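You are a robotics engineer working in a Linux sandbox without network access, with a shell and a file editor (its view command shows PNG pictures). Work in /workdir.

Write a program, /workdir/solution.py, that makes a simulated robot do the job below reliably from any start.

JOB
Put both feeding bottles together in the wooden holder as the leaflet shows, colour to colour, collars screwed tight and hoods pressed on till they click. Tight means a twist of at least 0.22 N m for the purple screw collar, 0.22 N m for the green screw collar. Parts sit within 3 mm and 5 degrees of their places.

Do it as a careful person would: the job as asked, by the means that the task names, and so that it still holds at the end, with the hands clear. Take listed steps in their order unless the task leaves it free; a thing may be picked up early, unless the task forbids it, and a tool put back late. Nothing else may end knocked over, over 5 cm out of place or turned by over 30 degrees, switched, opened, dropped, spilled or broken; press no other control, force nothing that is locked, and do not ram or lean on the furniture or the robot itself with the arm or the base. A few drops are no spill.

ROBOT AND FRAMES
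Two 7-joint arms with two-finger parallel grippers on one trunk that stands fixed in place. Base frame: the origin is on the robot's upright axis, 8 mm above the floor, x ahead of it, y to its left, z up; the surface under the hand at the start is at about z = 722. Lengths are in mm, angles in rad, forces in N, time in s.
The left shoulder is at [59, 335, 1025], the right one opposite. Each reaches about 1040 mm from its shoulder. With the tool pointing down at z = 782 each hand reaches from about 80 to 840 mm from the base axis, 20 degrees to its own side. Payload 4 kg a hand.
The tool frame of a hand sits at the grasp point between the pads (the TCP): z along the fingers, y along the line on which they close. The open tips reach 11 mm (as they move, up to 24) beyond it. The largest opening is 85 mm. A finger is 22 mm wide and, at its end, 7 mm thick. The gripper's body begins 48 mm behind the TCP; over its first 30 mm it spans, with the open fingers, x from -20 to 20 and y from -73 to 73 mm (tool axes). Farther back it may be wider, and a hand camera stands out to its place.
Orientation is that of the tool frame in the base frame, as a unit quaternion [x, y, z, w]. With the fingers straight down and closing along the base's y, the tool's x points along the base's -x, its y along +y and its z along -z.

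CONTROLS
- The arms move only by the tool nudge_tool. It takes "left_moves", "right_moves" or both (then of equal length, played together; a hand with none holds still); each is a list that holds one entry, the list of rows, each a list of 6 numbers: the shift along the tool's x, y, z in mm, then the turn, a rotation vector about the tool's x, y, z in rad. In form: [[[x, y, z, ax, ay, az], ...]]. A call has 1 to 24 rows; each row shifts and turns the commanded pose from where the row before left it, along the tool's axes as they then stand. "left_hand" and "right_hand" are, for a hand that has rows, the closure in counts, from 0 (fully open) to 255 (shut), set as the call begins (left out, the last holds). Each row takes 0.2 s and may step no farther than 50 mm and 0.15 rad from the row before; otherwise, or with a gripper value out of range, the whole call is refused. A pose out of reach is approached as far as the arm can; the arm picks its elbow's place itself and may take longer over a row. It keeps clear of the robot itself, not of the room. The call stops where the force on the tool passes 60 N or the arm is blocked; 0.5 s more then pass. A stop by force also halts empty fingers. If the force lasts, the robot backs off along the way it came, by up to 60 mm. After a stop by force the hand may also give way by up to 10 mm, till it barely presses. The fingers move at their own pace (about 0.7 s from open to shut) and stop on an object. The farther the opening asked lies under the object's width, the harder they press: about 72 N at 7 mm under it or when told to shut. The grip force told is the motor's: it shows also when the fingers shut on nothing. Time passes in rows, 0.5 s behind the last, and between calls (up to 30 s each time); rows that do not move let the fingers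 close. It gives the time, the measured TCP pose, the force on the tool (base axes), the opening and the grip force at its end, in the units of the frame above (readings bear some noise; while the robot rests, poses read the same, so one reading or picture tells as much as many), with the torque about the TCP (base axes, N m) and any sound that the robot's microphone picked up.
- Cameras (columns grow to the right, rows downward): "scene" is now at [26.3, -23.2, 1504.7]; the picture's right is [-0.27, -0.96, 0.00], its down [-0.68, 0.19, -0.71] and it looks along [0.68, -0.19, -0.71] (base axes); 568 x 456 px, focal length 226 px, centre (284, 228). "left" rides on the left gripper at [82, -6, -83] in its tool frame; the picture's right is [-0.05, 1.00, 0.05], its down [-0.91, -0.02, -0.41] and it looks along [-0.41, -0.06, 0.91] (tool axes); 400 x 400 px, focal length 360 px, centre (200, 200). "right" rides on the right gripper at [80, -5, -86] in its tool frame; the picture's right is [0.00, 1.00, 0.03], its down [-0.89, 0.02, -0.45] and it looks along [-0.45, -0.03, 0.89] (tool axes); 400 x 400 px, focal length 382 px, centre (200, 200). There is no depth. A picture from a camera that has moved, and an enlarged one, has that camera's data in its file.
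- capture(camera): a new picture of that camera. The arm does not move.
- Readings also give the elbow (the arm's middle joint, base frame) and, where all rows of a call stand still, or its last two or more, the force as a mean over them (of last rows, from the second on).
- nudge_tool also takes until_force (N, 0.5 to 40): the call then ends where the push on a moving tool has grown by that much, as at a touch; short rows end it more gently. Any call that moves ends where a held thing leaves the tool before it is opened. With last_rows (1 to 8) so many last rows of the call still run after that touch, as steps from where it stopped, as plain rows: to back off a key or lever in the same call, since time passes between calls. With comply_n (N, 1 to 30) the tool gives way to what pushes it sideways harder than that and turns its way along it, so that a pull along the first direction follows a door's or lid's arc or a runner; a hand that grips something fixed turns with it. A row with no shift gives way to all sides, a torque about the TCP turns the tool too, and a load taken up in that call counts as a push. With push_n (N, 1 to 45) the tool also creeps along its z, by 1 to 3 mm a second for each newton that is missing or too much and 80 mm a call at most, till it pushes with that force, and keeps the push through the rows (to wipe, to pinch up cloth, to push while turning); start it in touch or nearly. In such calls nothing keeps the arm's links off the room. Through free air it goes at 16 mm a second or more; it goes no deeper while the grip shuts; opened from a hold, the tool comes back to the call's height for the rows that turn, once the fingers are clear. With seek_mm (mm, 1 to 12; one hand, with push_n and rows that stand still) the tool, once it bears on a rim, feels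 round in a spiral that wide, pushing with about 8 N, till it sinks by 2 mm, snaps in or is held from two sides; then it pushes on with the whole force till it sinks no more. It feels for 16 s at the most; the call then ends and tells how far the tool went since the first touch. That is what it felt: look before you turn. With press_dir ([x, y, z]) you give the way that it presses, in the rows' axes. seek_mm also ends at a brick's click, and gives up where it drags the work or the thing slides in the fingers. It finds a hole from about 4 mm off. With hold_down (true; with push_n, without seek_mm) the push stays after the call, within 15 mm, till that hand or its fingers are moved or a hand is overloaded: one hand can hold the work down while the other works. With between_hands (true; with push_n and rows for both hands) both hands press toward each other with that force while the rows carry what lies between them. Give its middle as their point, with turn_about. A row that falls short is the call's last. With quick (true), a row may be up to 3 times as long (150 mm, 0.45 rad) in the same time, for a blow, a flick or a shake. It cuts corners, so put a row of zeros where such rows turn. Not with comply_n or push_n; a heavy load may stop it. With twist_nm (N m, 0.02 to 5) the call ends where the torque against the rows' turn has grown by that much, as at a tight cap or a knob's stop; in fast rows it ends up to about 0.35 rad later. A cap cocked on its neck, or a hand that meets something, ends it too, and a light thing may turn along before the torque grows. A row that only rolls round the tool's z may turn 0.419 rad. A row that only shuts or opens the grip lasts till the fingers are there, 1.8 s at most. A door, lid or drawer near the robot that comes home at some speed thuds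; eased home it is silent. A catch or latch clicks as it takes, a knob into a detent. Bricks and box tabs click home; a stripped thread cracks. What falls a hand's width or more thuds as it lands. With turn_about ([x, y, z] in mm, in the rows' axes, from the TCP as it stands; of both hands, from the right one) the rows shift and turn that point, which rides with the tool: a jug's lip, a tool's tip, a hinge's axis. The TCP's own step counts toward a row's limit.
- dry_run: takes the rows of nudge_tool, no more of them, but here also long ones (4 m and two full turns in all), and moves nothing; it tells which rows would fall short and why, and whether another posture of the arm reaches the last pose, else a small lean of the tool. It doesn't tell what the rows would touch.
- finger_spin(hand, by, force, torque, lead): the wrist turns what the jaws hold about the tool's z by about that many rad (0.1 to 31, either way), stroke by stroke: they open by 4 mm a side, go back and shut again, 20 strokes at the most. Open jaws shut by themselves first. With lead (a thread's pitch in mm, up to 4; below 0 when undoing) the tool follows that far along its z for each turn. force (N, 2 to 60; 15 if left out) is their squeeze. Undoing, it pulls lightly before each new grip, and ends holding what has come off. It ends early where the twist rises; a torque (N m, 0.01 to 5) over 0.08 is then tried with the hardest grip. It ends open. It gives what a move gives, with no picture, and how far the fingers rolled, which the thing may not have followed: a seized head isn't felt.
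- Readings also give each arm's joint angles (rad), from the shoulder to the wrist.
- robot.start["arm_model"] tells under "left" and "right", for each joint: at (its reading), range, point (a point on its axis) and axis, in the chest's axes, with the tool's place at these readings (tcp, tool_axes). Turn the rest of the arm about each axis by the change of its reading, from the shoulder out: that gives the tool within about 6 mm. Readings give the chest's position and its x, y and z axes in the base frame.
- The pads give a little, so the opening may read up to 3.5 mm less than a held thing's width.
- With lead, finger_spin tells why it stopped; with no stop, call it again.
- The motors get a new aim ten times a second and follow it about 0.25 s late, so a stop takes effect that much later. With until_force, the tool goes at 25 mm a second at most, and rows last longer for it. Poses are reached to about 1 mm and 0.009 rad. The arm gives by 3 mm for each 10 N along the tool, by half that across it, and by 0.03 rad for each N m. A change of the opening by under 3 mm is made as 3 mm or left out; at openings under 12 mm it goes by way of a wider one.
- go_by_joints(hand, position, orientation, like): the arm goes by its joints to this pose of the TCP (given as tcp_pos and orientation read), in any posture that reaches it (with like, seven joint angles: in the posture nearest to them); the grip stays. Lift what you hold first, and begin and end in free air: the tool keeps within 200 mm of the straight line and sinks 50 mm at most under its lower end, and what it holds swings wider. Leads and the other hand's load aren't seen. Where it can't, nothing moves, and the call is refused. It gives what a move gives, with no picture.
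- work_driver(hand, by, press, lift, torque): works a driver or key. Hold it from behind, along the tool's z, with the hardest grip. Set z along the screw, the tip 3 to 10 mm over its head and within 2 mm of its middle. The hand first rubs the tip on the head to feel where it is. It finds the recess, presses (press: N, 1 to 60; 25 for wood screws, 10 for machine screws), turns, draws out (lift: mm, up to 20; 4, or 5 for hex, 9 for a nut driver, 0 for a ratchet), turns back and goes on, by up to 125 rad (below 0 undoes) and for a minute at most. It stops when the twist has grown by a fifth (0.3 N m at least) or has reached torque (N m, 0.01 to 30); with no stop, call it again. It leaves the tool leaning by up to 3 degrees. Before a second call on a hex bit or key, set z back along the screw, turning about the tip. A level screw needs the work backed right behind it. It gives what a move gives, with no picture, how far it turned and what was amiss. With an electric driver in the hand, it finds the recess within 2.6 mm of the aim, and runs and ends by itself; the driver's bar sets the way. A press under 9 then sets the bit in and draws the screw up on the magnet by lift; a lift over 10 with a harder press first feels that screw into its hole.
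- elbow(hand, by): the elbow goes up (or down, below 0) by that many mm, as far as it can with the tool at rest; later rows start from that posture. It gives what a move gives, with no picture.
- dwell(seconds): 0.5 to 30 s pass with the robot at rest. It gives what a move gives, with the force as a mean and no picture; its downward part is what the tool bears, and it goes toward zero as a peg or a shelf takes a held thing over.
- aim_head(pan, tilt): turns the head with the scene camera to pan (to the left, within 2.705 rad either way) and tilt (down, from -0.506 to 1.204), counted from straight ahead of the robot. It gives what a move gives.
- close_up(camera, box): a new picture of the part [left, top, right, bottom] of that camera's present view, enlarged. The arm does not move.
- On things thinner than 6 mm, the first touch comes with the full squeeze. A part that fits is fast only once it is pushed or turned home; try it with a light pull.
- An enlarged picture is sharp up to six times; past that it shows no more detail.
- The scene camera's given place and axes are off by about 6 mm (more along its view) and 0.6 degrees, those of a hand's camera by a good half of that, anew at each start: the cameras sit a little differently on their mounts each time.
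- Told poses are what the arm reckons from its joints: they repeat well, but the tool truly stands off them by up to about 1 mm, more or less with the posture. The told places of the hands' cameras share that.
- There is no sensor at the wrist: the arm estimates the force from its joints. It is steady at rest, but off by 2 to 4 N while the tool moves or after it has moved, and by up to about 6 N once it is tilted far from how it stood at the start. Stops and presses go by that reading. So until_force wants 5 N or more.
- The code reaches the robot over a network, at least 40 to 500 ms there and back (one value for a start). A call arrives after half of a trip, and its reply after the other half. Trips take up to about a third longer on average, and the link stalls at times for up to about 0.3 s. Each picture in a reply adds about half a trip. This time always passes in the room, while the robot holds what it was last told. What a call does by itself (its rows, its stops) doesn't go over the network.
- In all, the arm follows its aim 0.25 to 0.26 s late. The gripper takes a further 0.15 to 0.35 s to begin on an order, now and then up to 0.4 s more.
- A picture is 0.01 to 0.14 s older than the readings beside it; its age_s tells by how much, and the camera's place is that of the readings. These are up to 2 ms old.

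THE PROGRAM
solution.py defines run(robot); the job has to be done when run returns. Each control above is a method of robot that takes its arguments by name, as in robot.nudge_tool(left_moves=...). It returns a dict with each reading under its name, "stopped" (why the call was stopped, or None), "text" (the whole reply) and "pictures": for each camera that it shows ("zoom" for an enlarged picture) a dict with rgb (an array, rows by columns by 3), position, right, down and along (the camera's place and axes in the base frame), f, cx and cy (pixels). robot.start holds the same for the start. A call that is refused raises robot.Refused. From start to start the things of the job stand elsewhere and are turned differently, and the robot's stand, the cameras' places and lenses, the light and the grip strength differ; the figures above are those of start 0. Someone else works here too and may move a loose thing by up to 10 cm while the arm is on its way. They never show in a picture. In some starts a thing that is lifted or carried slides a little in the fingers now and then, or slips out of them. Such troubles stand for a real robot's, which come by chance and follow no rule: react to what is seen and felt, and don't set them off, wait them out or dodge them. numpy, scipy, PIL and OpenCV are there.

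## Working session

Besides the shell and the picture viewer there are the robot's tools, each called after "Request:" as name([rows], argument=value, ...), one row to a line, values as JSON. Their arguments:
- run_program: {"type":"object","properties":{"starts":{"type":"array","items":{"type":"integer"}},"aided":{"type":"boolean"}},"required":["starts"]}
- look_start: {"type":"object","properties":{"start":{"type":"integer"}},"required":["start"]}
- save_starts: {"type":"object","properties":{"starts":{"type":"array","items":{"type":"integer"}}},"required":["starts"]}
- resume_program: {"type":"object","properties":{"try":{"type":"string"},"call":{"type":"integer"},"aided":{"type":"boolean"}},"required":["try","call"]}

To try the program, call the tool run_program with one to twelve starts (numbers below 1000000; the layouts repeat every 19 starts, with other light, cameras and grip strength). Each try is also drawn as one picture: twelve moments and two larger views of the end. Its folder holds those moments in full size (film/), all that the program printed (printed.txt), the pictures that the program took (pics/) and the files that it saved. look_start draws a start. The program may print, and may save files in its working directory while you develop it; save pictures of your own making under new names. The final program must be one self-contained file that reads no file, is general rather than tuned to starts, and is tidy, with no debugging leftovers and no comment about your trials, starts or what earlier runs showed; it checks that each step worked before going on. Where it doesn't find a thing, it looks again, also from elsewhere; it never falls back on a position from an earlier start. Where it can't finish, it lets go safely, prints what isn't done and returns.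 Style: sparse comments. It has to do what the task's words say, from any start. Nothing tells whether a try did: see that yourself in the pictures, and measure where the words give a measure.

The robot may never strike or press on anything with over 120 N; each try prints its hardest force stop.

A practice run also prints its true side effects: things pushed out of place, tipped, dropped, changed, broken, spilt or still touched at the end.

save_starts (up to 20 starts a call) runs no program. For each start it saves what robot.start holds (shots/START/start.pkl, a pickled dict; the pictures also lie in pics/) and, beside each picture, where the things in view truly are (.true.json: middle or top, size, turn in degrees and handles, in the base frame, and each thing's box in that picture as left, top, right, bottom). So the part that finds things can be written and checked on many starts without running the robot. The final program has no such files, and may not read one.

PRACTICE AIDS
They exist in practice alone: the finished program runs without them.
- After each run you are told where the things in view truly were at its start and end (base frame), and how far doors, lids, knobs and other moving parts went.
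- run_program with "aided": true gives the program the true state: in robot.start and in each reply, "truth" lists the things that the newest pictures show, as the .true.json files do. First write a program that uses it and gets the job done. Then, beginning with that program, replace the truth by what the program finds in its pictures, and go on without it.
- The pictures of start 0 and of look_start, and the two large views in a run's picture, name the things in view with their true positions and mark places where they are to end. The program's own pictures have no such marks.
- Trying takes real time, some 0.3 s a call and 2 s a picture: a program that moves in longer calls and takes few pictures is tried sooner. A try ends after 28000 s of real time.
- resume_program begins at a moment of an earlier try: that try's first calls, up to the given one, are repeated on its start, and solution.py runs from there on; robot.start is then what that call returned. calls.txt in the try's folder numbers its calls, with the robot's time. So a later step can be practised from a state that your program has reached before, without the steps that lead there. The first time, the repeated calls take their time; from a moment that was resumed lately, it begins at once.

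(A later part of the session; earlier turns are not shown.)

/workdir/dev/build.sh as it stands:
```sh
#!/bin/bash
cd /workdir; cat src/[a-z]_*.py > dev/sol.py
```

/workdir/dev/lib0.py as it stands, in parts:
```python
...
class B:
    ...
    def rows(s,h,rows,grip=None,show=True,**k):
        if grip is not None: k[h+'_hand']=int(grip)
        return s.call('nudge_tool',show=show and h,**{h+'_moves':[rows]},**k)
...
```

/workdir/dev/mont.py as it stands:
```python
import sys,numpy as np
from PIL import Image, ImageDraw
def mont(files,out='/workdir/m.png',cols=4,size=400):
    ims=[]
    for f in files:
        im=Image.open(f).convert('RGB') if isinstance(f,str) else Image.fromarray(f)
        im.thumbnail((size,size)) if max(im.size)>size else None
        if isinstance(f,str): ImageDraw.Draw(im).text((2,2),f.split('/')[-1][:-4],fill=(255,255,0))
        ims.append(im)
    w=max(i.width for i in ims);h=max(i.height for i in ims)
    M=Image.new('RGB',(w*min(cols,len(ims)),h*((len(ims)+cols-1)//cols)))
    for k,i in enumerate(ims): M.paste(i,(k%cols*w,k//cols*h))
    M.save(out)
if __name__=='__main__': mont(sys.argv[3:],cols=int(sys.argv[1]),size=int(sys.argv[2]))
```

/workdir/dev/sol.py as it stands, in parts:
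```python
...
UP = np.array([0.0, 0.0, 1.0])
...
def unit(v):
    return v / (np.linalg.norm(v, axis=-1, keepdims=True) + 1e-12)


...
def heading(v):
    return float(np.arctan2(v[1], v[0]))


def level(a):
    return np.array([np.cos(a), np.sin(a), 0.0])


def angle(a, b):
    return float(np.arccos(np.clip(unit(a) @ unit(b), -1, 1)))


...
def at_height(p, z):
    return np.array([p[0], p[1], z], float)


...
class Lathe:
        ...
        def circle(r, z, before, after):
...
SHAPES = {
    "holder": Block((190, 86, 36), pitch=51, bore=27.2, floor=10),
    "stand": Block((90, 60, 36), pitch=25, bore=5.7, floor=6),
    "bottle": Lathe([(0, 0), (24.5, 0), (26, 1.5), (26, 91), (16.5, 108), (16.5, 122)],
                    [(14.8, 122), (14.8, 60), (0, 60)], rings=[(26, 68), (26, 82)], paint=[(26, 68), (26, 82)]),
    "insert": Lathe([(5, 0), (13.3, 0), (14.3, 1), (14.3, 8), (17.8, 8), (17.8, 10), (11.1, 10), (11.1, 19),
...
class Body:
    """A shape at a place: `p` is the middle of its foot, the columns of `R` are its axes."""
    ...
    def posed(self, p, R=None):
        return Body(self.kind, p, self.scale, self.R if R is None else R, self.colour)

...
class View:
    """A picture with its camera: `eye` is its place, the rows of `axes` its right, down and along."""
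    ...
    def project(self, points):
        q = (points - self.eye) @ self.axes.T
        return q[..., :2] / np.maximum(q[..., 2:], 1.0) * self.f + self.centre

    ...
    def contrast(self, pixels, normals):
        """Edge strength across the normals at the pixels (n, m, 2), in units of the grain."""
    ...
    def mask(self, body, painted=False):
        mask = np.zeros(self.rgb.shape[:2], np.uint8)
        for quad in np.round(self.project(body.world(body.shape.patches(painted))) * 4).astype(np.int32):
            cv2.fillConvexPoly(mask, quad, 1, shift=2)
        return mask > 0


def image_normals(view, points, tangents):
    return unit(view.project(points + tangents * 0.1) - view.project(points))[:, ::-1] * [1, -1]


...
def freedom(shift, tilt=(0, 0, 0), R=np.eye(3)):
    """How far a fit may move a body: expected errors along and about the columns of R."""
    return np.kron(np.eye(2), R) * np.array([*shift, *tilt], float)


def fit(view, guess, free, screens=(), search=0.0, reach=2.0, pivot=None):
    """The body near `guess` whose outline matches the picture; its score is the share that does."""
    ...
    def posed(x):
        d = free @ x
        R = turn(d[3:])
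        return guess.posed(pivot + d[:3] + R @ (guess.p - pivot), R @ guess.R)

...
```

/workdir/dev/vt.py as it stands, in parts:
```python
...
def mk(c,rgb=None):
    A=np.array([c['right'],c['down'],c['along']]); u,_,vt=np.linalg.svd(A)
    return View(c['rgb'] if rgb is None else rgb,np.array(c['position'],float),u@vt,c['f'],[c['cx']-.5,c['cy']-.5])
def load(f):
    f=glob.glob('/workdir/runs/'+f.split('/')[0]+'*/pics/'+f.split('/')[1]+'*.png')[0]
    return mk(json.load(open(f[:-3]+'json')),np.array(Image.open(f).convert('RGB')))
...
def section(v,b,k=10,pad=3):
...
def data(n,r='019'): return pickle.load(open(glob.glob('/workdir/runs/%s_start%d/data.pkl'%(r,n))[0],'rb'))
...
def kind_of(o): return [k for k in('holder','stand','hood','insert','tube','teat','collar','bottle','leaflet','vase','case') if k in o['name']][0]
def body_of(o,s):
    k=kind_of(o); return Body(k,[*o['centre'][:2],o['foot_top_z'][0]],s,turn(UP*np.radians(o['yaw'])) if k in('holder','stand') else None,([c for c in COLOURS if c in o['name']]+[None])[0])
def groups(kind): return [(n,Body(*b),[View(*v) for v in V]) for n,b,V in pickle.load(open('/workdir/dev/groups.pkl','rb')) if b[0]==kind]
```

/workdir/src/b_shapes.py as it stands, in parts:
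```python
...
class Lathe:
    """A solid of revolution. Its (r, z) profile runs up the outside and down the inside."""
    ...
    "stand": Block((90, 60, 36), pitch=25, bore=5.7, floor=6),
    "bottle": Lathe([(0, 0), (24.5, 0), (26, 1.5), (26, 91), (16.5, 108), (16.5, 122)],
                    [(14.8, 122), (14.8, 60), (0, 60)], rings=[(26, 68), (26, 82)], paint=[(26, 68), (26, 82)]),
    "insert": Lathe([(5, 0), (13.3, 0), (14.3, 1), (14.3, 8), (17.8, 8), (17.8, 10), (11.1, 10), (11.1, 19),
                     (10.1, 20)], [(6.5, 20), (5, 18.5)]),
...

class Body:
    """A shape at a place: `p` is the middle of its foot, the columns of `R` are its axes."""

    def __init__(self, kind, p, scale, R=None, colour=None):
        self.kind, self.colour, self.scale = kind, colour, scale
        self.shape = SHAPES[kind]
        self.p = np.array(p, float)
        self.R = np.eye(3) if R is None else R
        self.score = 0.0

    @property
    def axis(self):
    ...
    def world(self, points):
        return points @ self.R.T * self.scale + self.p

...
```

View /workdir/m.png

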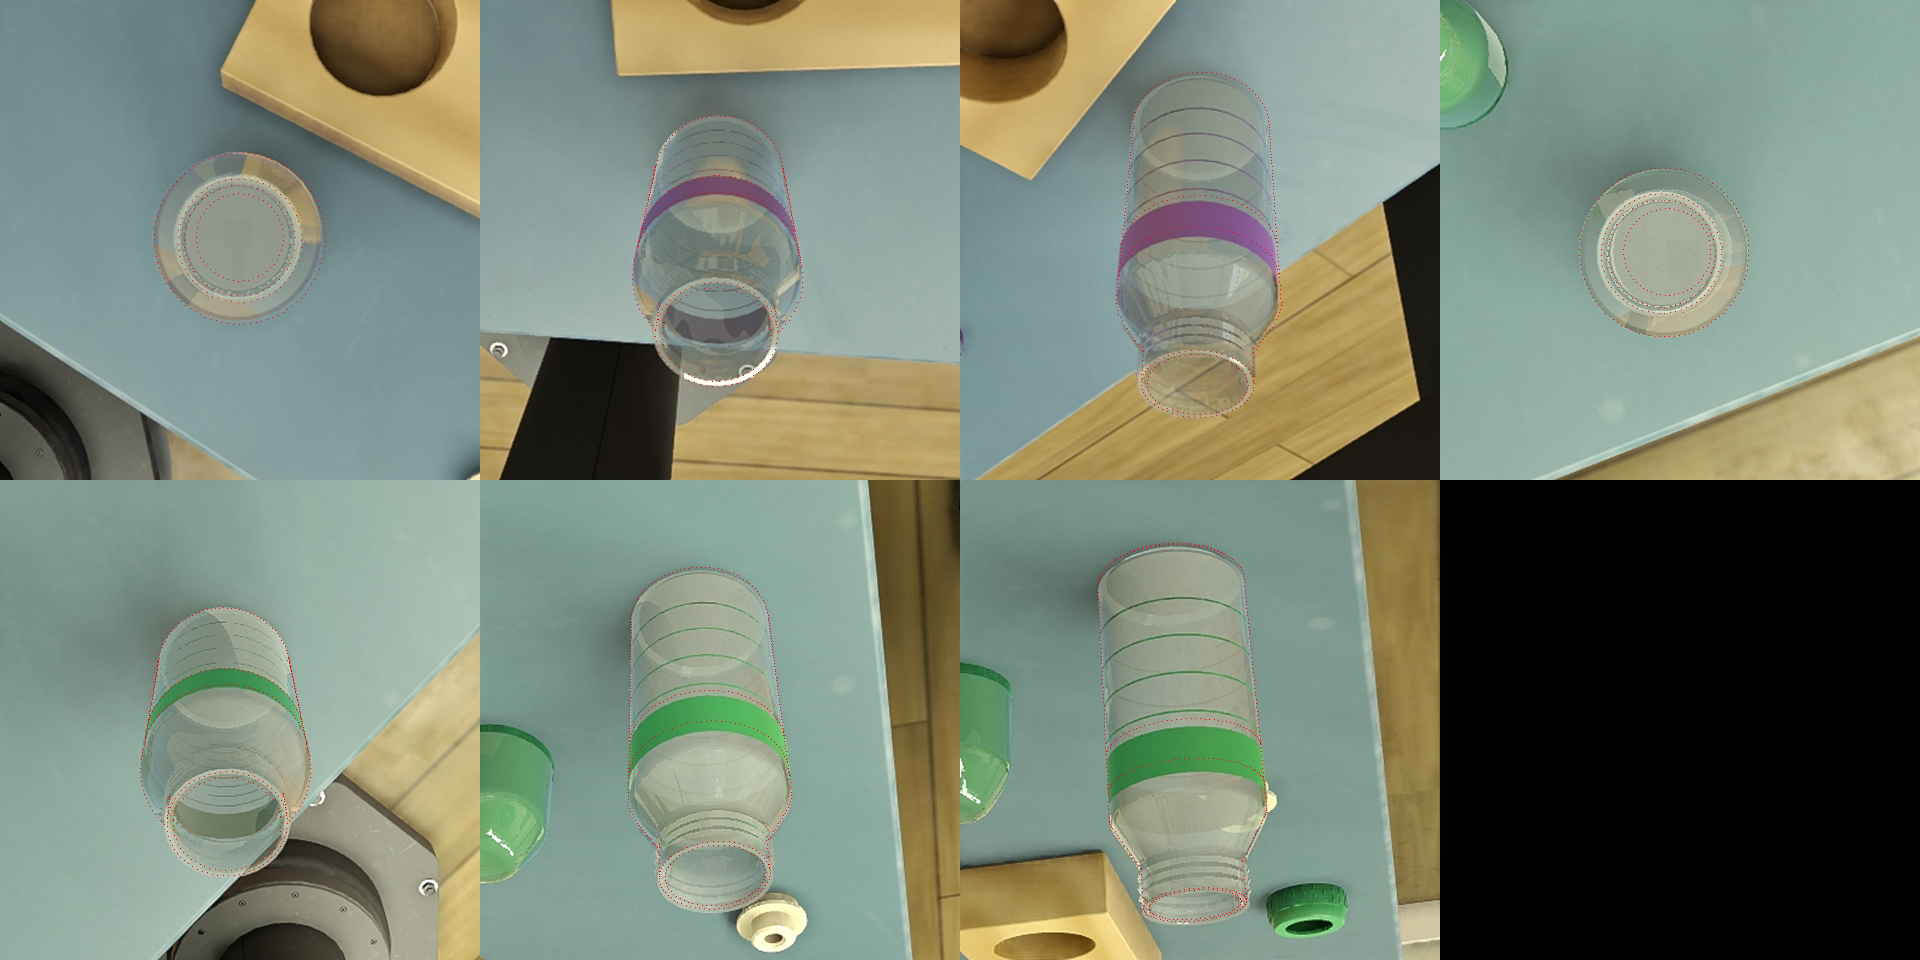

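```bash
cd /workdir/dev && cat > t7.py <<'E'
from vt import *
import sys
TZ={22:729.6,24:738.2}; SC={22:1.072,24:.939}
def joint(n,b,V):
    if n in TZ: b=Body(b.kind,at_height(b.p,TZ[n]+(6*SC[n] if b.kind=='tube' else 0)),SC[n],b.R)
    A=[];y=[]
    for v in V:
        f=fit(v,b,freedom((1,1,.01)),reach=1); s=unit(np.cross(UP,v.eye-b.p)); A.append(s[:2]); y.append(s@(f.p-b.p))
        w=1 if angle(v.eye-b.p,UP)<.15 else .15; s=np.cross(UP,s); A.append(w*s[:2]); y.append(w*s@(f.p-b.p))
    return b.posed(b.p+[*np.linalg.lstsq(np.array(A),y,rcond=None)[0],0])
def hough(GG,k,z0,z1,r0,r1):
    r,z=np.meshgrid(np.arange(r0,r1,1/k),np.arange(z1,z0,-1/k)); H=np.zeros(r.shape); N=0
    for b,V in GG:
        for v in V:
            az=heading(v.eye-b.p)
            for a in az+np.linspace(-1.5,1.5,25):
                P=b.p+b.scale*(r[...,None]*level(a)+z[...,None]*UP); n=image_normals(v,P[:,r.shape[1]//2],np.tile(level(a+np.pi/2),(len(P),1)))
                c=v.contrast(v.project(P),n); H+=np.sqrt(c+1); N+=1
    H/=N; H=(H-H.min())/(H.max()-H.min()); im=cv2.applyColorMap((H*255).astype(np.uint8),cv2.COLORMAP_TURBO)[...,::-1].copy()
    for rr,zz in list(b.shape.profile)+list(b.shape.rings): cv2.circle(im,(int((rr-r0)*k),int((z1-zz)*k)),2,(255,255,255),-1)
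    pk=np.argwhere((ndimage.maximum_filter(H,int(1.2*k))==H)&(H>.25)); pk=sorted(pk,key=lambda q:-H[tuple(q)])[:22]
    print(b.kind,' '.join('(%.1f,%.1f):%.2f'%(r[tuple(q)],z[tuple(q)],H[tuple(q)]) for q in sorted(pk,key=lambda q:-q[0])))
    return im
if __name__=='__main__':
  ims=[]
  for kind in sys.argv[1:]:
    GG=[(joint(n,b,V),V) for n,b,V in groups(kind) if n in TZ]; S=SHAPES[kind]; k=min(18,int(880/(S.height+6)))
    ims.append(hough(GG,k,-3,S.height+3,0,S.radius+3))
    for b,v in sorted([(b,v) for b,V in GG for v in V],key=lambda t:-angle(t[1].eye-t[0].p,UP))[:2]: ims.append(section(v,b,k))
  W=sum(i.shape[1] for i in ims[:3]); rows=[]
  for j in range(0,len(ims),3):
    h=min(i.shape[0] for i in ims[j:j+3]); rows.append(np.hstack([i[:h] for i in ims[j:j+3]]))
  W=max(r.shape[1] for r in rows); Image.fromarray(np.vstack([np.pad(r,((0,0),(0,W-r.shape[1]),(0,0))) for r in rows])).save('/workdir/m.png')
E
python3 t7.py bottle
```

```text
bottle (22.8,0.2):0.44 (25.7,2.7):0.61 (24.2,3.7):0.45 (21.7,58.5):0.50 (16.7,59.7):0.46 (18.8,62.0):0.46 (21.0,63.2):0.45 (24.0,63.3):0.51 (24.3,64.7):0.50 (26.7,64.7):0.46 (25.7,65.3):0.48 (18.7,66.7):0.46 (26.2,70.8):1.00 (26.2,86.5):0.98 (25.8,92.2):0.45 (15.7,115.7):0.44 (15.7,116.7):0.44 (17.5,117.2):0.46 (15.7,119.2):0.49 (17.0,121.7):0.57 (15.5,122.5):0.62 (17.2,122.8):0.65
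```

View /workdir/m.png

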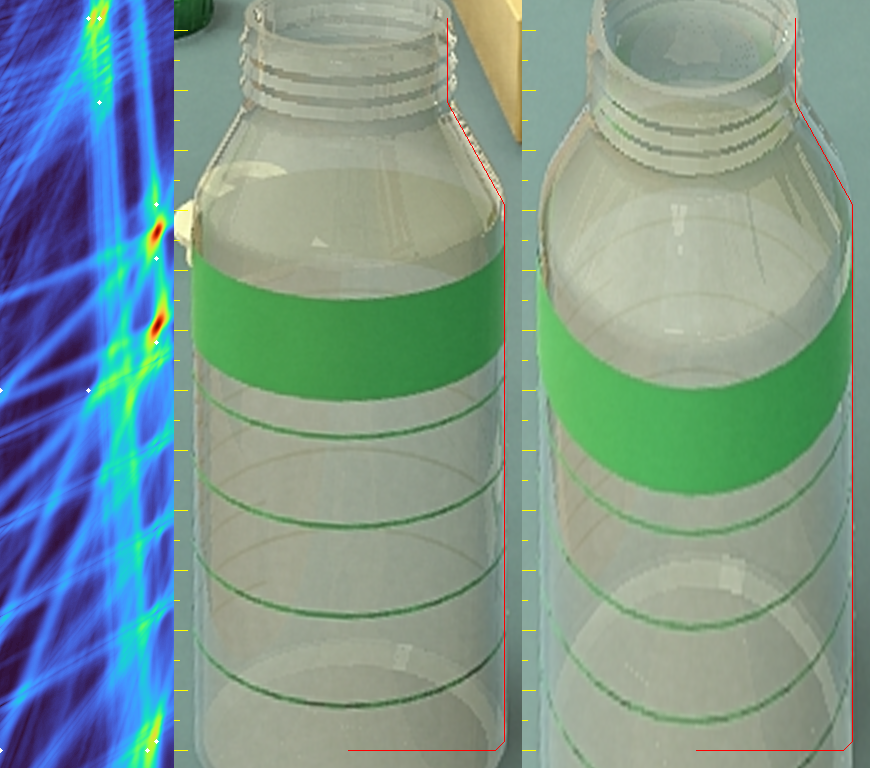

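```bash
cd /workdir/dev && python3 - <<'E'
import re
s=open('../src/b_shapes.py').read()
a=s.index('    "bottle": Lathe'); b=s.index('    "insert": Lathe')
s=s[:a]+'''    "bottle": Lathe([(0, 0), (23, 0), (26, 3), (26, 92), (17, 108), (17, 122)], [(15.2, 122), (15.2, 3), (0, 3)],
                    rings=[(26, 70), (26, 86)], paint=[(26, 70), (26, 86)]),
'''+s[b:]
open('../src/b_shapes.py','w').write(s)
E
./build.sh; sed -i 's/k=min(18,int(880/k=min(12,int(880/' t7.py; python3 t7.py hood teat; mv ../m.png ../m2.png; python3 t7.py collar insert tube
```

```text
hood (25.8,-2.6):0.81 (24.2,0.7):1.00 (24.7,1.5):1.00 (25.3,4.2):0.87 (24.5,5.7):0.90 (25.2,6.6):0.93 (24.9,11.9):0.71 (24.8,14.7):0.68 (24.4,19.2):0.67 (24.3,20.3):0.67 (24.3,21.6):0.68 (24.2,23.9):0.69 (24.1,25.8):0.68 (23.9,28.4):0.69 (23.6,34.1):0.84 (23.5,35.2):0.84 (23.3,38.3):0.85 (23.2,40.4):0.70 (23.1,41.2):0.69 (23.2,42.2):0.69 (22.9,46.7):0.57 (22.8,50.0):0.54
teat (14.3,-2.2):0.41 (17.8,0.5):1.00 (17.8,2.3):0.96 (14.0,2.7):0.49 (17.8,7.1):0.52 (14.0,8.5):0.29 (13.9,10.4):0.29 (17.5,12.8):0.43 (13.8,15.7):0.36 (17.2,19.6):0.38 (17.0,24.3):0.35 (16.9,28.7):0.33 (16.6,35.2):0.30 (16.4,38.7):0.29 (5.2,39.4):0.35 (16.3,40.3):0.28 (5.7,40.7):0.36 (16.2,43.9):0.26 (16.0,47.1):0.25
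collar (23.8,1.3):0.37 (21.0,9.1):0.28 (21.2,12.0):0.32 (23.6,12.4):0.35 (20.2,19.1):0.47 (14.2,19.3):1.00
insert (17.8,8.3):0.66 (17.9,10.3):0.67 (4.6,18.6):1.00 (11.2,19.1):0.28 (10.0,20.1):0.25 (6.2,20.6):0.30
tube (0.0,2.5):0.32 (0.0,4.5):0.33 (0.1,10.9):0.35 (0.1,12.8):0.36 (0.0,62.4):0.25 (0.0,63.2):0.25 (1.1,63.5):0.98 (0.0,64.2):0.25 (0.0,65.4):0.25 (1.2,68.8):0.99 (1.4,74.4):1.00 (1.5,80.0):1.00 (1.6,84.9):1.00 (1.8,90.2):1.00 (7.5,94.6):0.57 (1.9,95.6):0.99 (7.5,96.0):0.57 (7.4,101.0):0.57 (7.4,102.2):0.57
```

View /workdir/m2.png

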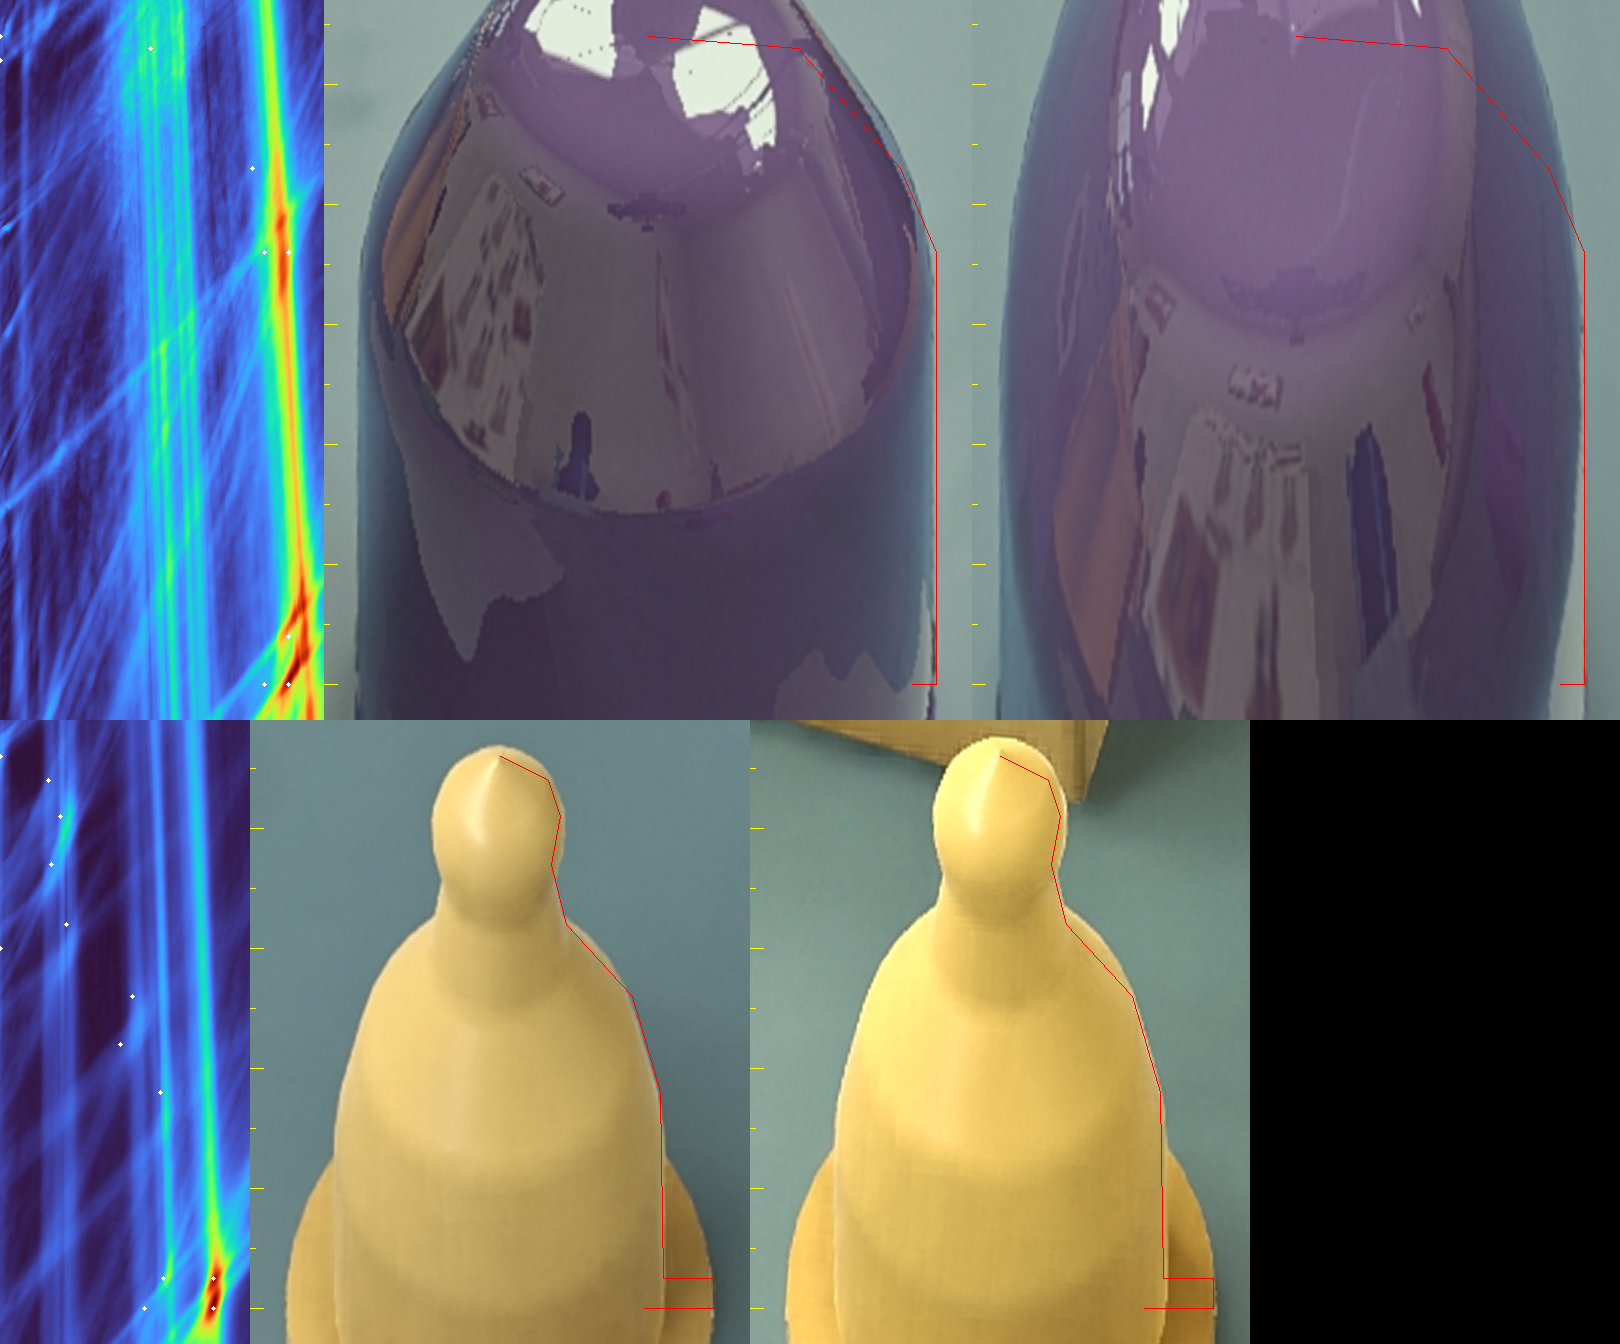

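View /workdir/m.png

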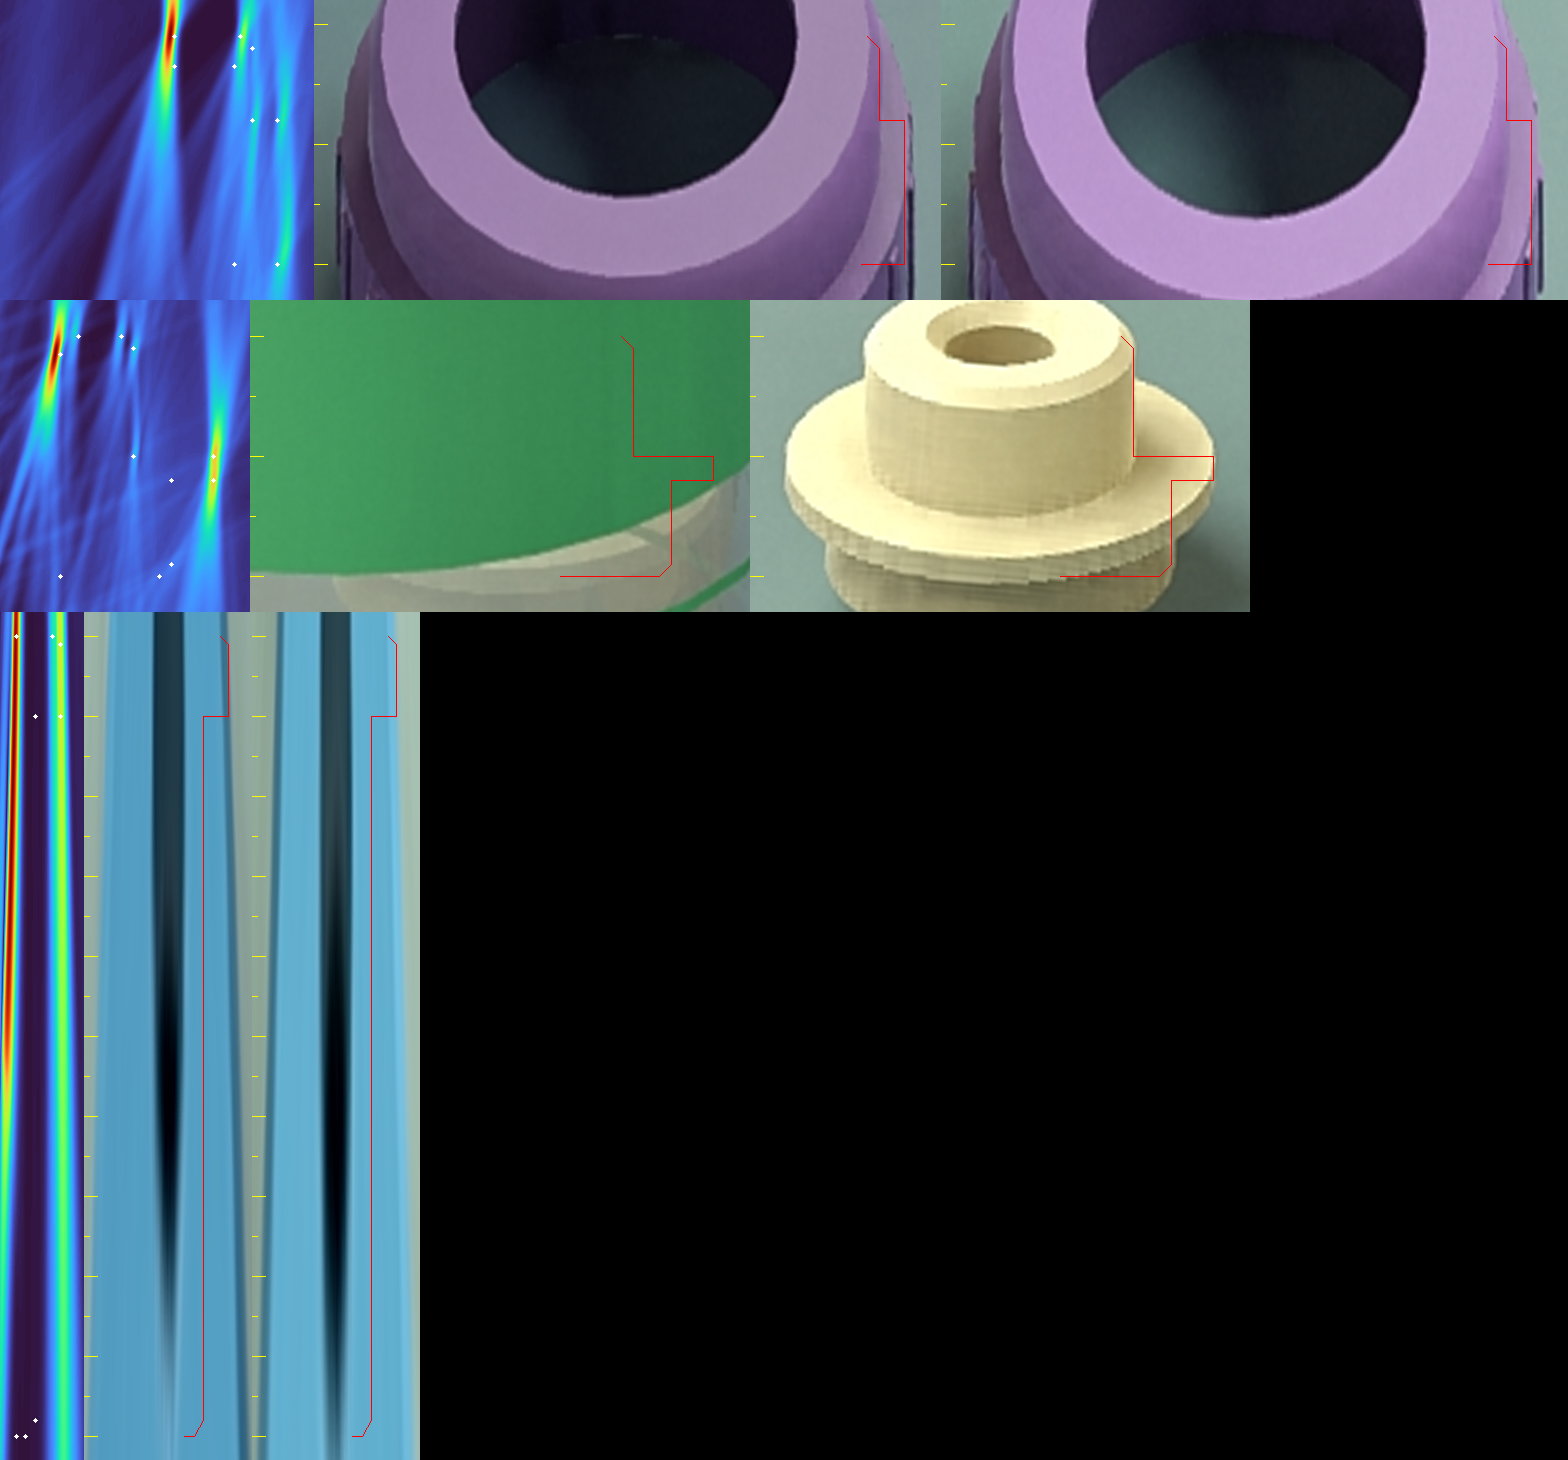

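```bash
cd /workdir/dev && python3 - <<'E'
s=open('../src/b_shapes.py').read()
a=s.index('    "insert": Lathe'); b=s.index('}\n\n\nclass Body')
s=s[:a]+'''    "insert": Lathe([(4.6, 0), (13.5, 0), (14.5, 1), (14.5, 8), (17.8, 8), (17.8, 10), (11.2, 10), (11.2, 19),
                     (10, 20)], [(6.2, 20), (4.6, 18.4)]),
    "tube": Lathe([(2, 0), (3.2, 0), (4.2, 2), (4.2, 90), (7.5, 90), (7.5, 99), (6.5, 100)], [(2, 100)]),
    "teat": Lathe([(12, 0), (17.8, 0), (17.8, 2.2), (13.9, 2.2), (13.8, 16), (11.3, 24), (5.5, 31), (4.3, 37),
                   (5.5, 40.5), (4, 44), (0, 46)], [(0, 30), (10, 22)]),
    "collar": Lathe([(19.5, 0), (23.6, 0), (23.6, 12), (21.2, 12), (21.2, 18), (20.2, 19)],
                    [(14.2, 19), (14.2, 16.5), (19.5, 16.5)]),
    "hood": Lathe([(22, 0), (24, 0), (24, 36), (12.5, 53), (0, 54)], [(0, 52), (22, 36)],
                  rings=[(24, 4)]),
'''+s[b:]
open('../src/b_shapes.py','w').write(s)
E
./build.sh; cat > t1.py <<'E'
from vt import *
s=.962; F=freedom((3,3,3),(.03,.03,0)); ims=[]
for f,kind,p,k in [('005/044','teat',[683.3,-150.6,981.1-29.4],10),('005/064','hood',[683.6,-150.5,980.4-29.8],10),('006/086','hood',[638.6,144,980.4-29.8],10),('006/062','tube',[638,144.5,1072.2-104.2],8)]:
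    v=load(f)
    if f=='006/086':
        ray=v.axes.T@np.r_[(v.size/2-v.centre)/v.f,1]; p=v.eye+ray*((np.array(p)-v.eye)[:2]@ray[:2])/(ray[:2]@ray[:2])-UP*26
    b=fit(v,Body(kind,p,s),F,search=10); print(kind,b.p-p,b.axis,round(b.score,2),np.degrees(angle(v.eye-b.middle,UP))); ims.append(section(v,b,k))
H=max(i.shape[0] for i in ims); Image.fromarray(np.hstack([np.pad(i,((0,H-i.shape[0]),(0,0),(0,0))) for i in ims])).save('/workdir/m.png')
E
python3 t1.py
```

```text
teat [-1.93 -4.3   6.16] [0.01 0.03 1.  ] 0.41 87.17331275828298
hood [-2.34 -0.72  3.76] [ 0.01 -0.03  1.  ] 0.51 87.21237533039098
hood [-0.85  0.87  2.13] [ 0.01 -0.01  1.  ] 0.27 91.6742421560742
tube [-1.84  1.81  3.14] [ 0.01 -0.    1.  ] 0.67 91.92221145607957
```

View /workdir/m.png

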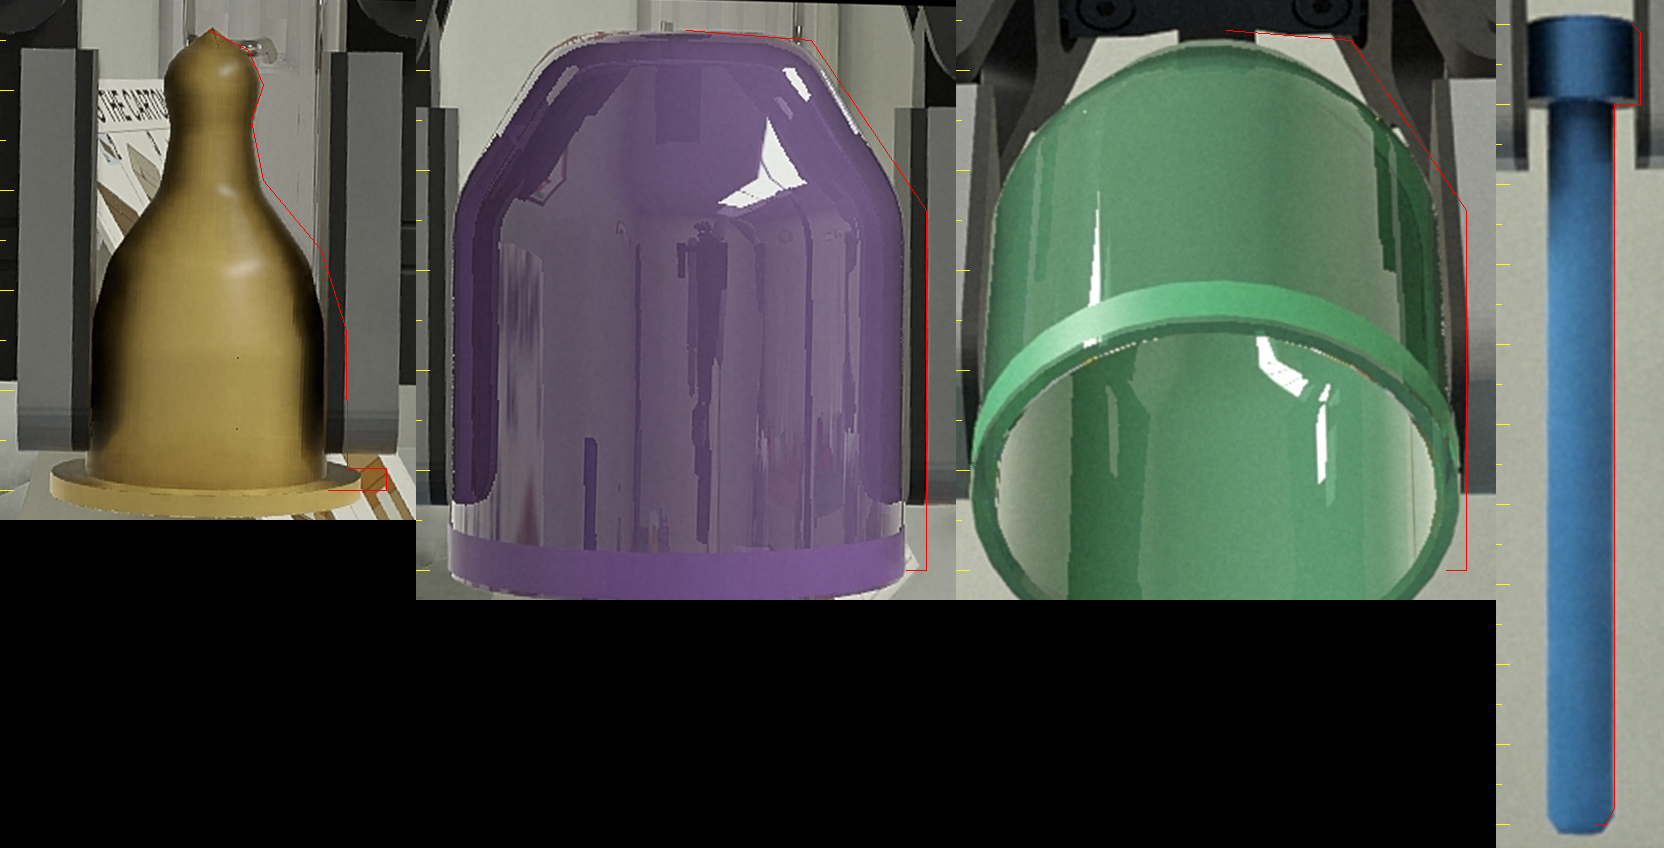

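```bash
cd /workdir && sed -n '/^def run/,$p' runs/006_start0/solution.py | tail -22; grep -n "grip_width" runs/005_start0/printed.txt runs/006_start0/printed.txt | sed 's/.*printed.txt://; s/contact_force.*grip_width/ gw/' | cut -c1-150 | tail -12; python3 dev/mont.py 6 320 runs/005_start0/pics/0{25,45,65}_*.png runs/006_start0/pics/0{28,69,88}_*.png
```

```text
    gbj(b,'left',[500,330,1000],tool(0))
    gbj(b,'right',[500,-330,1050],tool(0))
    gbj(b,'right',[580,-100,1000],tool(1.,1.57)@Rz(1.57))
    c=b.call('capture',camera='right')['pictures']['right']; print(c['position'],c['along'])
    P=np.array(c['position'])+360*np.array(c['along']); print(P)
    az=np.arctan2(c['along'][1],c['along'][0])
    h='left'
    b.move(h,P-[0,0,60],tool(az-1.57)); b.call('capture',camera='right'); print('pic',b.n,b.pose(h))
    b.move(h,P-[0,0,60],tool(az)); b.call('capture',camera='right'); print('pic',b.n,b.pose(h))
    b.grip(h,cnt(35)); b.call('capture',camera='right')
    for name,xy,z,mid,w,size,yaw,tilt in [('collar',(535,230),747,732,45,60,1.,0),('bottle',(604,222),850,781,36,140,.3,0),('tube',(711,200),833,776,14,120,1.4,0),('hood',(493,96),752,748,45,70,0,0)]:
        R=tool(yaw,tilt); g=np.array([*xy,z])
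        b.move(h,[*g[:2],980],R,grip=cnt(w+20)); b.move(h,g,R)
        b.grip(h,cnt(w-4))
        b.move(h,[*g[:2],980],R)
        b.move(h,P+[0,0,g[2]-mid],tool(az))
        b.zoom('right',P,size); print(name,'pic',b.n,b.pose(h)[0])
        if name in('bottle','tube'): b.zoom('right',P+[0,0,40],50); b.zoom('right',P-[0,0,40],60)
        else:
            R2=tool(az,-.8); b.move(h,P-R2[:,2]*(g[2]-mid),R2); b.zoom('right',P,size)
        b.move(h,[*g[:2],980],R); b.call('capture',camera='left')
        b.move(h,g+[0,0,40],R); b.move(h,g,R,until_force=8,show=True); b.grip(h,cnt(w+20),False); b.move(h,[*g[:2],960],R)
45:91 nudge_tool clock: 160.2 | tcp_pos: [700.5, 156.4, 846.7] | orientation: [0.941, 0.24, 0.228, -0.066] |  gw: 14.3 | grip_force: 32.2 | stops so f
47:99 nudge_tool clock: 170.9 | tcp_pos: [701.9, 154.1, 874.2] | orientation: [0.935, 0.241, 0.251, -0.065] |  gw: 14.3 | grip_force: 31.9 | stops so 
48:100 nudge_tool clock: 172.8 | tcp_pos: [701.8, 155.4, 874.0] | orientation: [0.935, 0.241, 0.252, -0.066] |  gw: 34.1 | grip_force: 0.0 | stops so 
9:9 nudge_tool clock: 33.3 | tcp_pos: [636.9, 142.5, 954.4] | orientation: [0.743, 0.669, -0.001, -0.002] |  gw: 34.8 | grip_force: 0.0
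10:13 nudge_tool clock: 38.8 | tcp_pos: [534.6, 231.1, 747.1] | orientation: [0.878, 0.479, -0.001, -0.002] |  gw: 43.9 | grip_force: 27.2
12:24 nudge_tool clock: 50.8 | tcp_pos: [534.3, 229.7, 747.3] | orientation: [0.878, 0.48, 0.001, 0.002] |  gw: 43.9 | grip_force: 26.7
13:29 nudge_tool clock: 59.6 | tcp_pos: [604.0, 221.2, 849.6] | orientation: [0.989, 0.15, 0.0, 0.001] |  gw: 32.5 | grip_force: 0.0
15:41 nudge_tool clock: 70.2 | tcp_pos: [603.6, 223.4, 849.5] | orientation: [0.989, 0.149, 0.002, 0.001] |  gw: 32.5 | grip_force: 0.2
16:46 nudge_tool clock: 79.3 | tcp_pos: [711.2, 199.4, 832.2] | orientation: [0.764, 0.645, -0.001, 0.001] |  gw: 14.3 | grip_force: 32.9
18:58 nudge_tool clock: 89.5 | tcp_pos: [710.3, 199.4, 833.2] | orientation: [0.763, 0.647, 0.004, 0.0] |  gw: 14.3 | grip_force: 33.2
19:63 nudge_tool clock: 98.4 | tcp_pos: [492.1, 95.1, 752.3] | orientation: [1.0, 0.003, -0.002, 0.003] |  gw: 43.2 | grip_force: 19.2
21:74 nudge_tool clock: 115.0 | tcp_pos: [493.1, 96.3, 752.2] | orientation: [1.0, -0.001, -0.001, 0.0] |  gw: 43.2 | grip_force: 19.1
```

View /workdir/m.png

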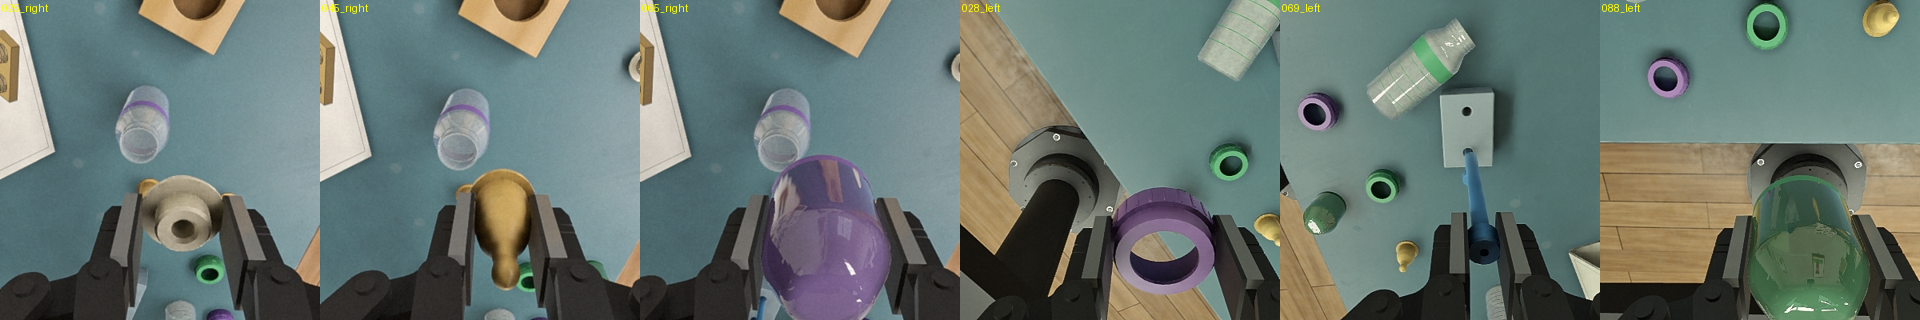

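```bash
cd /workdir/dev && sed -i 's/(24, 0), (24, 36), (12.5, 53), (0, 54)\]/(24, 0), (24, 37), (14, 52), (10, 53.6), (0, 54)]/' ../src/b_shapes.py && ./build.sh && cat >> vt.py <<'E'
def mosaic(D,F=800):
    sc=mk(D['scene']['pictures']['scene']); k=F/sc.f; M=cv2.resize(sc.rgb,None,fx=k,fy=k); c=(sc.centre+.5)*k-.5
    for t in D['tiles']:
        v=mk(t['pictures']['zoom']); a=F/v.f
        H=np.array([[a,0,c[0]-a*v.centre[0]],[0,a,c[1]-a*v.centre[1]]])
        cv2.warpAffine(v.rgb,H,M.shape[1::-1],M,cv2.INTER_LINEAR,cv2.BORDER_TRANSPARENT)
    return View(M,sc.eye,sc.axes,F,c)
E
cat > t8.py <<'E'
from vt import *
def feat(c): c=np.log(np.asarray(c,float)+8); return np.stack([c[...,0]-c[...,1],c[...,2]-c[...,1],c.mean(-1)],-1)
S={}
for n in range(19,27):
    D=data(n); T=D['scene']['truth']; s=T[0]['size'][0]/190; v=mosaic(D); tz=T[0]['foot_top_z'][0]
    g=np.mgrid[400:800:10,-500:400:10].reshape(2,-1).T; px=v.project(np.c_[g,np.full(len(g),tz)]).astype(int); tab=feat(v.rgb[px[:,1],px[:,0]]); t0=np.median(tab,0)
    g=np.mgrid[750:1100:5,-400:300:5].reshape(2,-1).T; px=v.project(np.c_[g,np.full(len(g),tz)]).astype(int); pa=feat(v.rgb[px[:,1],px[:,0]]); w=np.median(pa[pa[:,2]>np.percentile(pa[:,2],92)],0)
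    S.setdefault('table',[]).append((tab,t0,w)); print(n,'table',t0,'white',w,'rel',t0-w)
    for o in T:
        if kind_of(o) not in SHAPES: continue
        b=fit(v,body_of(o,s),freedom((15,15,.1)),search=22); m=cv2.erode(v.mask(b,True).astype(np.uint8),np.ones((3,3)))>0
        if b.kind=='bottle':
            P=b.world(np.array([[*(26*level(heading(v.eye-b.p)+a)[:2]),z] for a in np.linspace(-1,1,9) for z in(75,78,81)])); px=v.project(P).round().astype(int)
            S.setdefault(b.colour+' band',[]).append((feat(v.rgb[px[:,1],px[:,0]]),t0,w)); m=v.mask(b)&~v.mask(b,True); b.colour=''
        S.setdefault('%s %s'%(b.colour or '',b.kind),[]).append((feat(v.rgb[m]),t0,w))
for k,L in S.items():
    A=np.vstack([(f-w)[np.random.randint(len(f),size=300)] for f,t,w in L]); M=np.array([np.median(f-w,0) for f,t,w in L])
    print('%14s'%k,'p15',np.percentile(A,15,0),'p85',np.percentile(A,85,0),'medians',M.min(0),M.max(0))
E
python3 t8.py
```

```text
19 table [-0.09  0.02  4.67] white [ 0.13 -0.09  5.33] rel [-0.22  0.11 -0.67]
20 table [-0.25  0.04  4.91] white [ 0.03 -0.08  5.52] rel [-0.28  0.12 -0.6 ]
21 table [-0.22  0.09  4.84] white [-0.   -0.11  5.49] rel [-0.22  0.2  -0.66]
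22 table [-0.22  0.02  4.84] white [ 0.   -0.16  5.36] rel [-0.22  0.18 -0.52]
23 table [-0.25  0.14  4.74] white [ 0.03 -0.07  5.29] rel [-0.28  0.21 -0.55]
24 table [-0.17 -0.09  4.82] white [ 0.05 -0.2   5.39] rel [-0.22  0.11 -0.57]
25 table [-0.33  0.05  4.88] white [-0.02 -0.11  5.35] rel [-0.3   0.17 -0.48]
26 table [-0.28  0.14  5.03] white [-0.05 -0.09  5.38] rel [-0.23  0.24 -0.35]
         table p15 [-0.29  0.07 -0.7 ] p85 [-0.06  0.21 -0.4 ] medians [-0.3   0.11 -0.67] [-0.22  0.24 -0.35]
        holder p15 [ 0.13 -0.49 -0.85] p85 [ 0.24 -0.26 -0.26] medians [ 0.13 -0.41 -0.5 ] [ 0.19 -0.3  -0.31]
   purple band p15 [ 0.29  0.56 -0.69] p85 [ 0.36  0.65 -0.46] medians [ 0.31  0.56 -0.67] [ 0.36  0.66 -0.47]
        bottle p15 [-0.12  0.03 -0.5 ] p85 [-0.04  0.1  -0.22] medians [-0.08  0.04 -0.43] [-0.04  0.08 -0.23]
        insert p15 [ 0.   -0.11 -0.31] p85 [ 0.03 -0.05  0.03] medians [ 0.01 -0.1  -0.29] [ 0.03 -0.07  0.05]
          tube p15 [-0.66  0.1  -0.78] p85 [-0.13  0.4  -0.31] medians [-0.66  0.27 -0.69] [-0.53  0.39 -0.45]
          teat p15 [ 0.12 -0.52 -0.56] p85 [ 0.18 -0.33 -0.18] medians [ 0.13 -0.53 -0.61] [ 0.2  -0.36 -0.24]
    green band p15 [-0.82 -0.45 -0.95] p85 [-0.71 -0.31 -0.66] medians [-0.8  -0.47 -0.93] [-0.72 -0.31 -0.68]
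 purple collar p15 [ 0.25  0.5  -1.04] p85 [ 0.36  0.7  -0.38] medians [ 0.27  0.52 -0.72] [ 0.34  0.65 -0.46]
   purple hood p15 [-0.01  0.24 -0.73] p85 [ 0.19  0.43 -0.39] medians [-0.03  0.07 -0.63] [ 0.18  0.41 -0.37]
  green collar p15 [-0.84 -0.43 -1.13] p85 [-0.55 -0.24 -0.48] medians [-0.8  -0.41 -0.86] [-0.06  0.01 -0.33]
    green hood p15 [-0.49 -0.25 -0.85] p85 [-0.33 -0.08 -0.53] medians [-0.47 -0.25 -0.74] [-0.4  -0.14 -0.58]
         stand p15 [-0.19  0.1  -0.68] p85 [-0.11  0.17 -0.26] medians [-0.13  0.12 -0.41] [-0.13  0.12 -0.41]
```

```bash
cd /workdir/dev && grep -A2 "^pic" ../runs/006_start0/printed.txt | cut -c1-150; cat > t1.py <<'E'
from vt import *
ims=[]
for f,yaw in(('009',None),('012',0),('014',0)):
    v=load('006/'+f); P=np.array([636.9,142.5,954.4]); side=unit(np.cross(UP,v.eye-P)); k=2.5
    r,z=np.meshgrid(np.arange(-120,120,1/k),np.arange(200,-40,-1/k))
    im=cv2.remap(v.rgb,v.project(P+r[...,None]*side+z[...,None]*UP).astype(np.float32),None,cv2.INTER_CUBIC); im=(255*(im/255)**.6).astype(np.uint8)
    im[::50,::5]=(255,0,0); im[::5,::50]=(255,0,0); im[500,:]=(255,255,0); im[:,300]=(255,255,0); ims.append(im)
mont(ims,cols=3,size=600)
E
python3 t1.py
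```

```text
pic 6 (array([638. , 144.8, 956.9]), array([[ 0.99416538, -0.10779661,  0.00388442],
       [-0.10778862, -0.99417137, -0.00221196],
       [ 0.00410022,  0.00178036, -0.99999001]]))
pic 8 (array([637.5, 143.7, 955.2]), array([[ 0.10305369,  0.99466709, -0.00416203],
       [ 0.99467508, -0.10304769,  0.00163044],
       [ 0.00119286, -0.00430789, -0.99999001]]))
```

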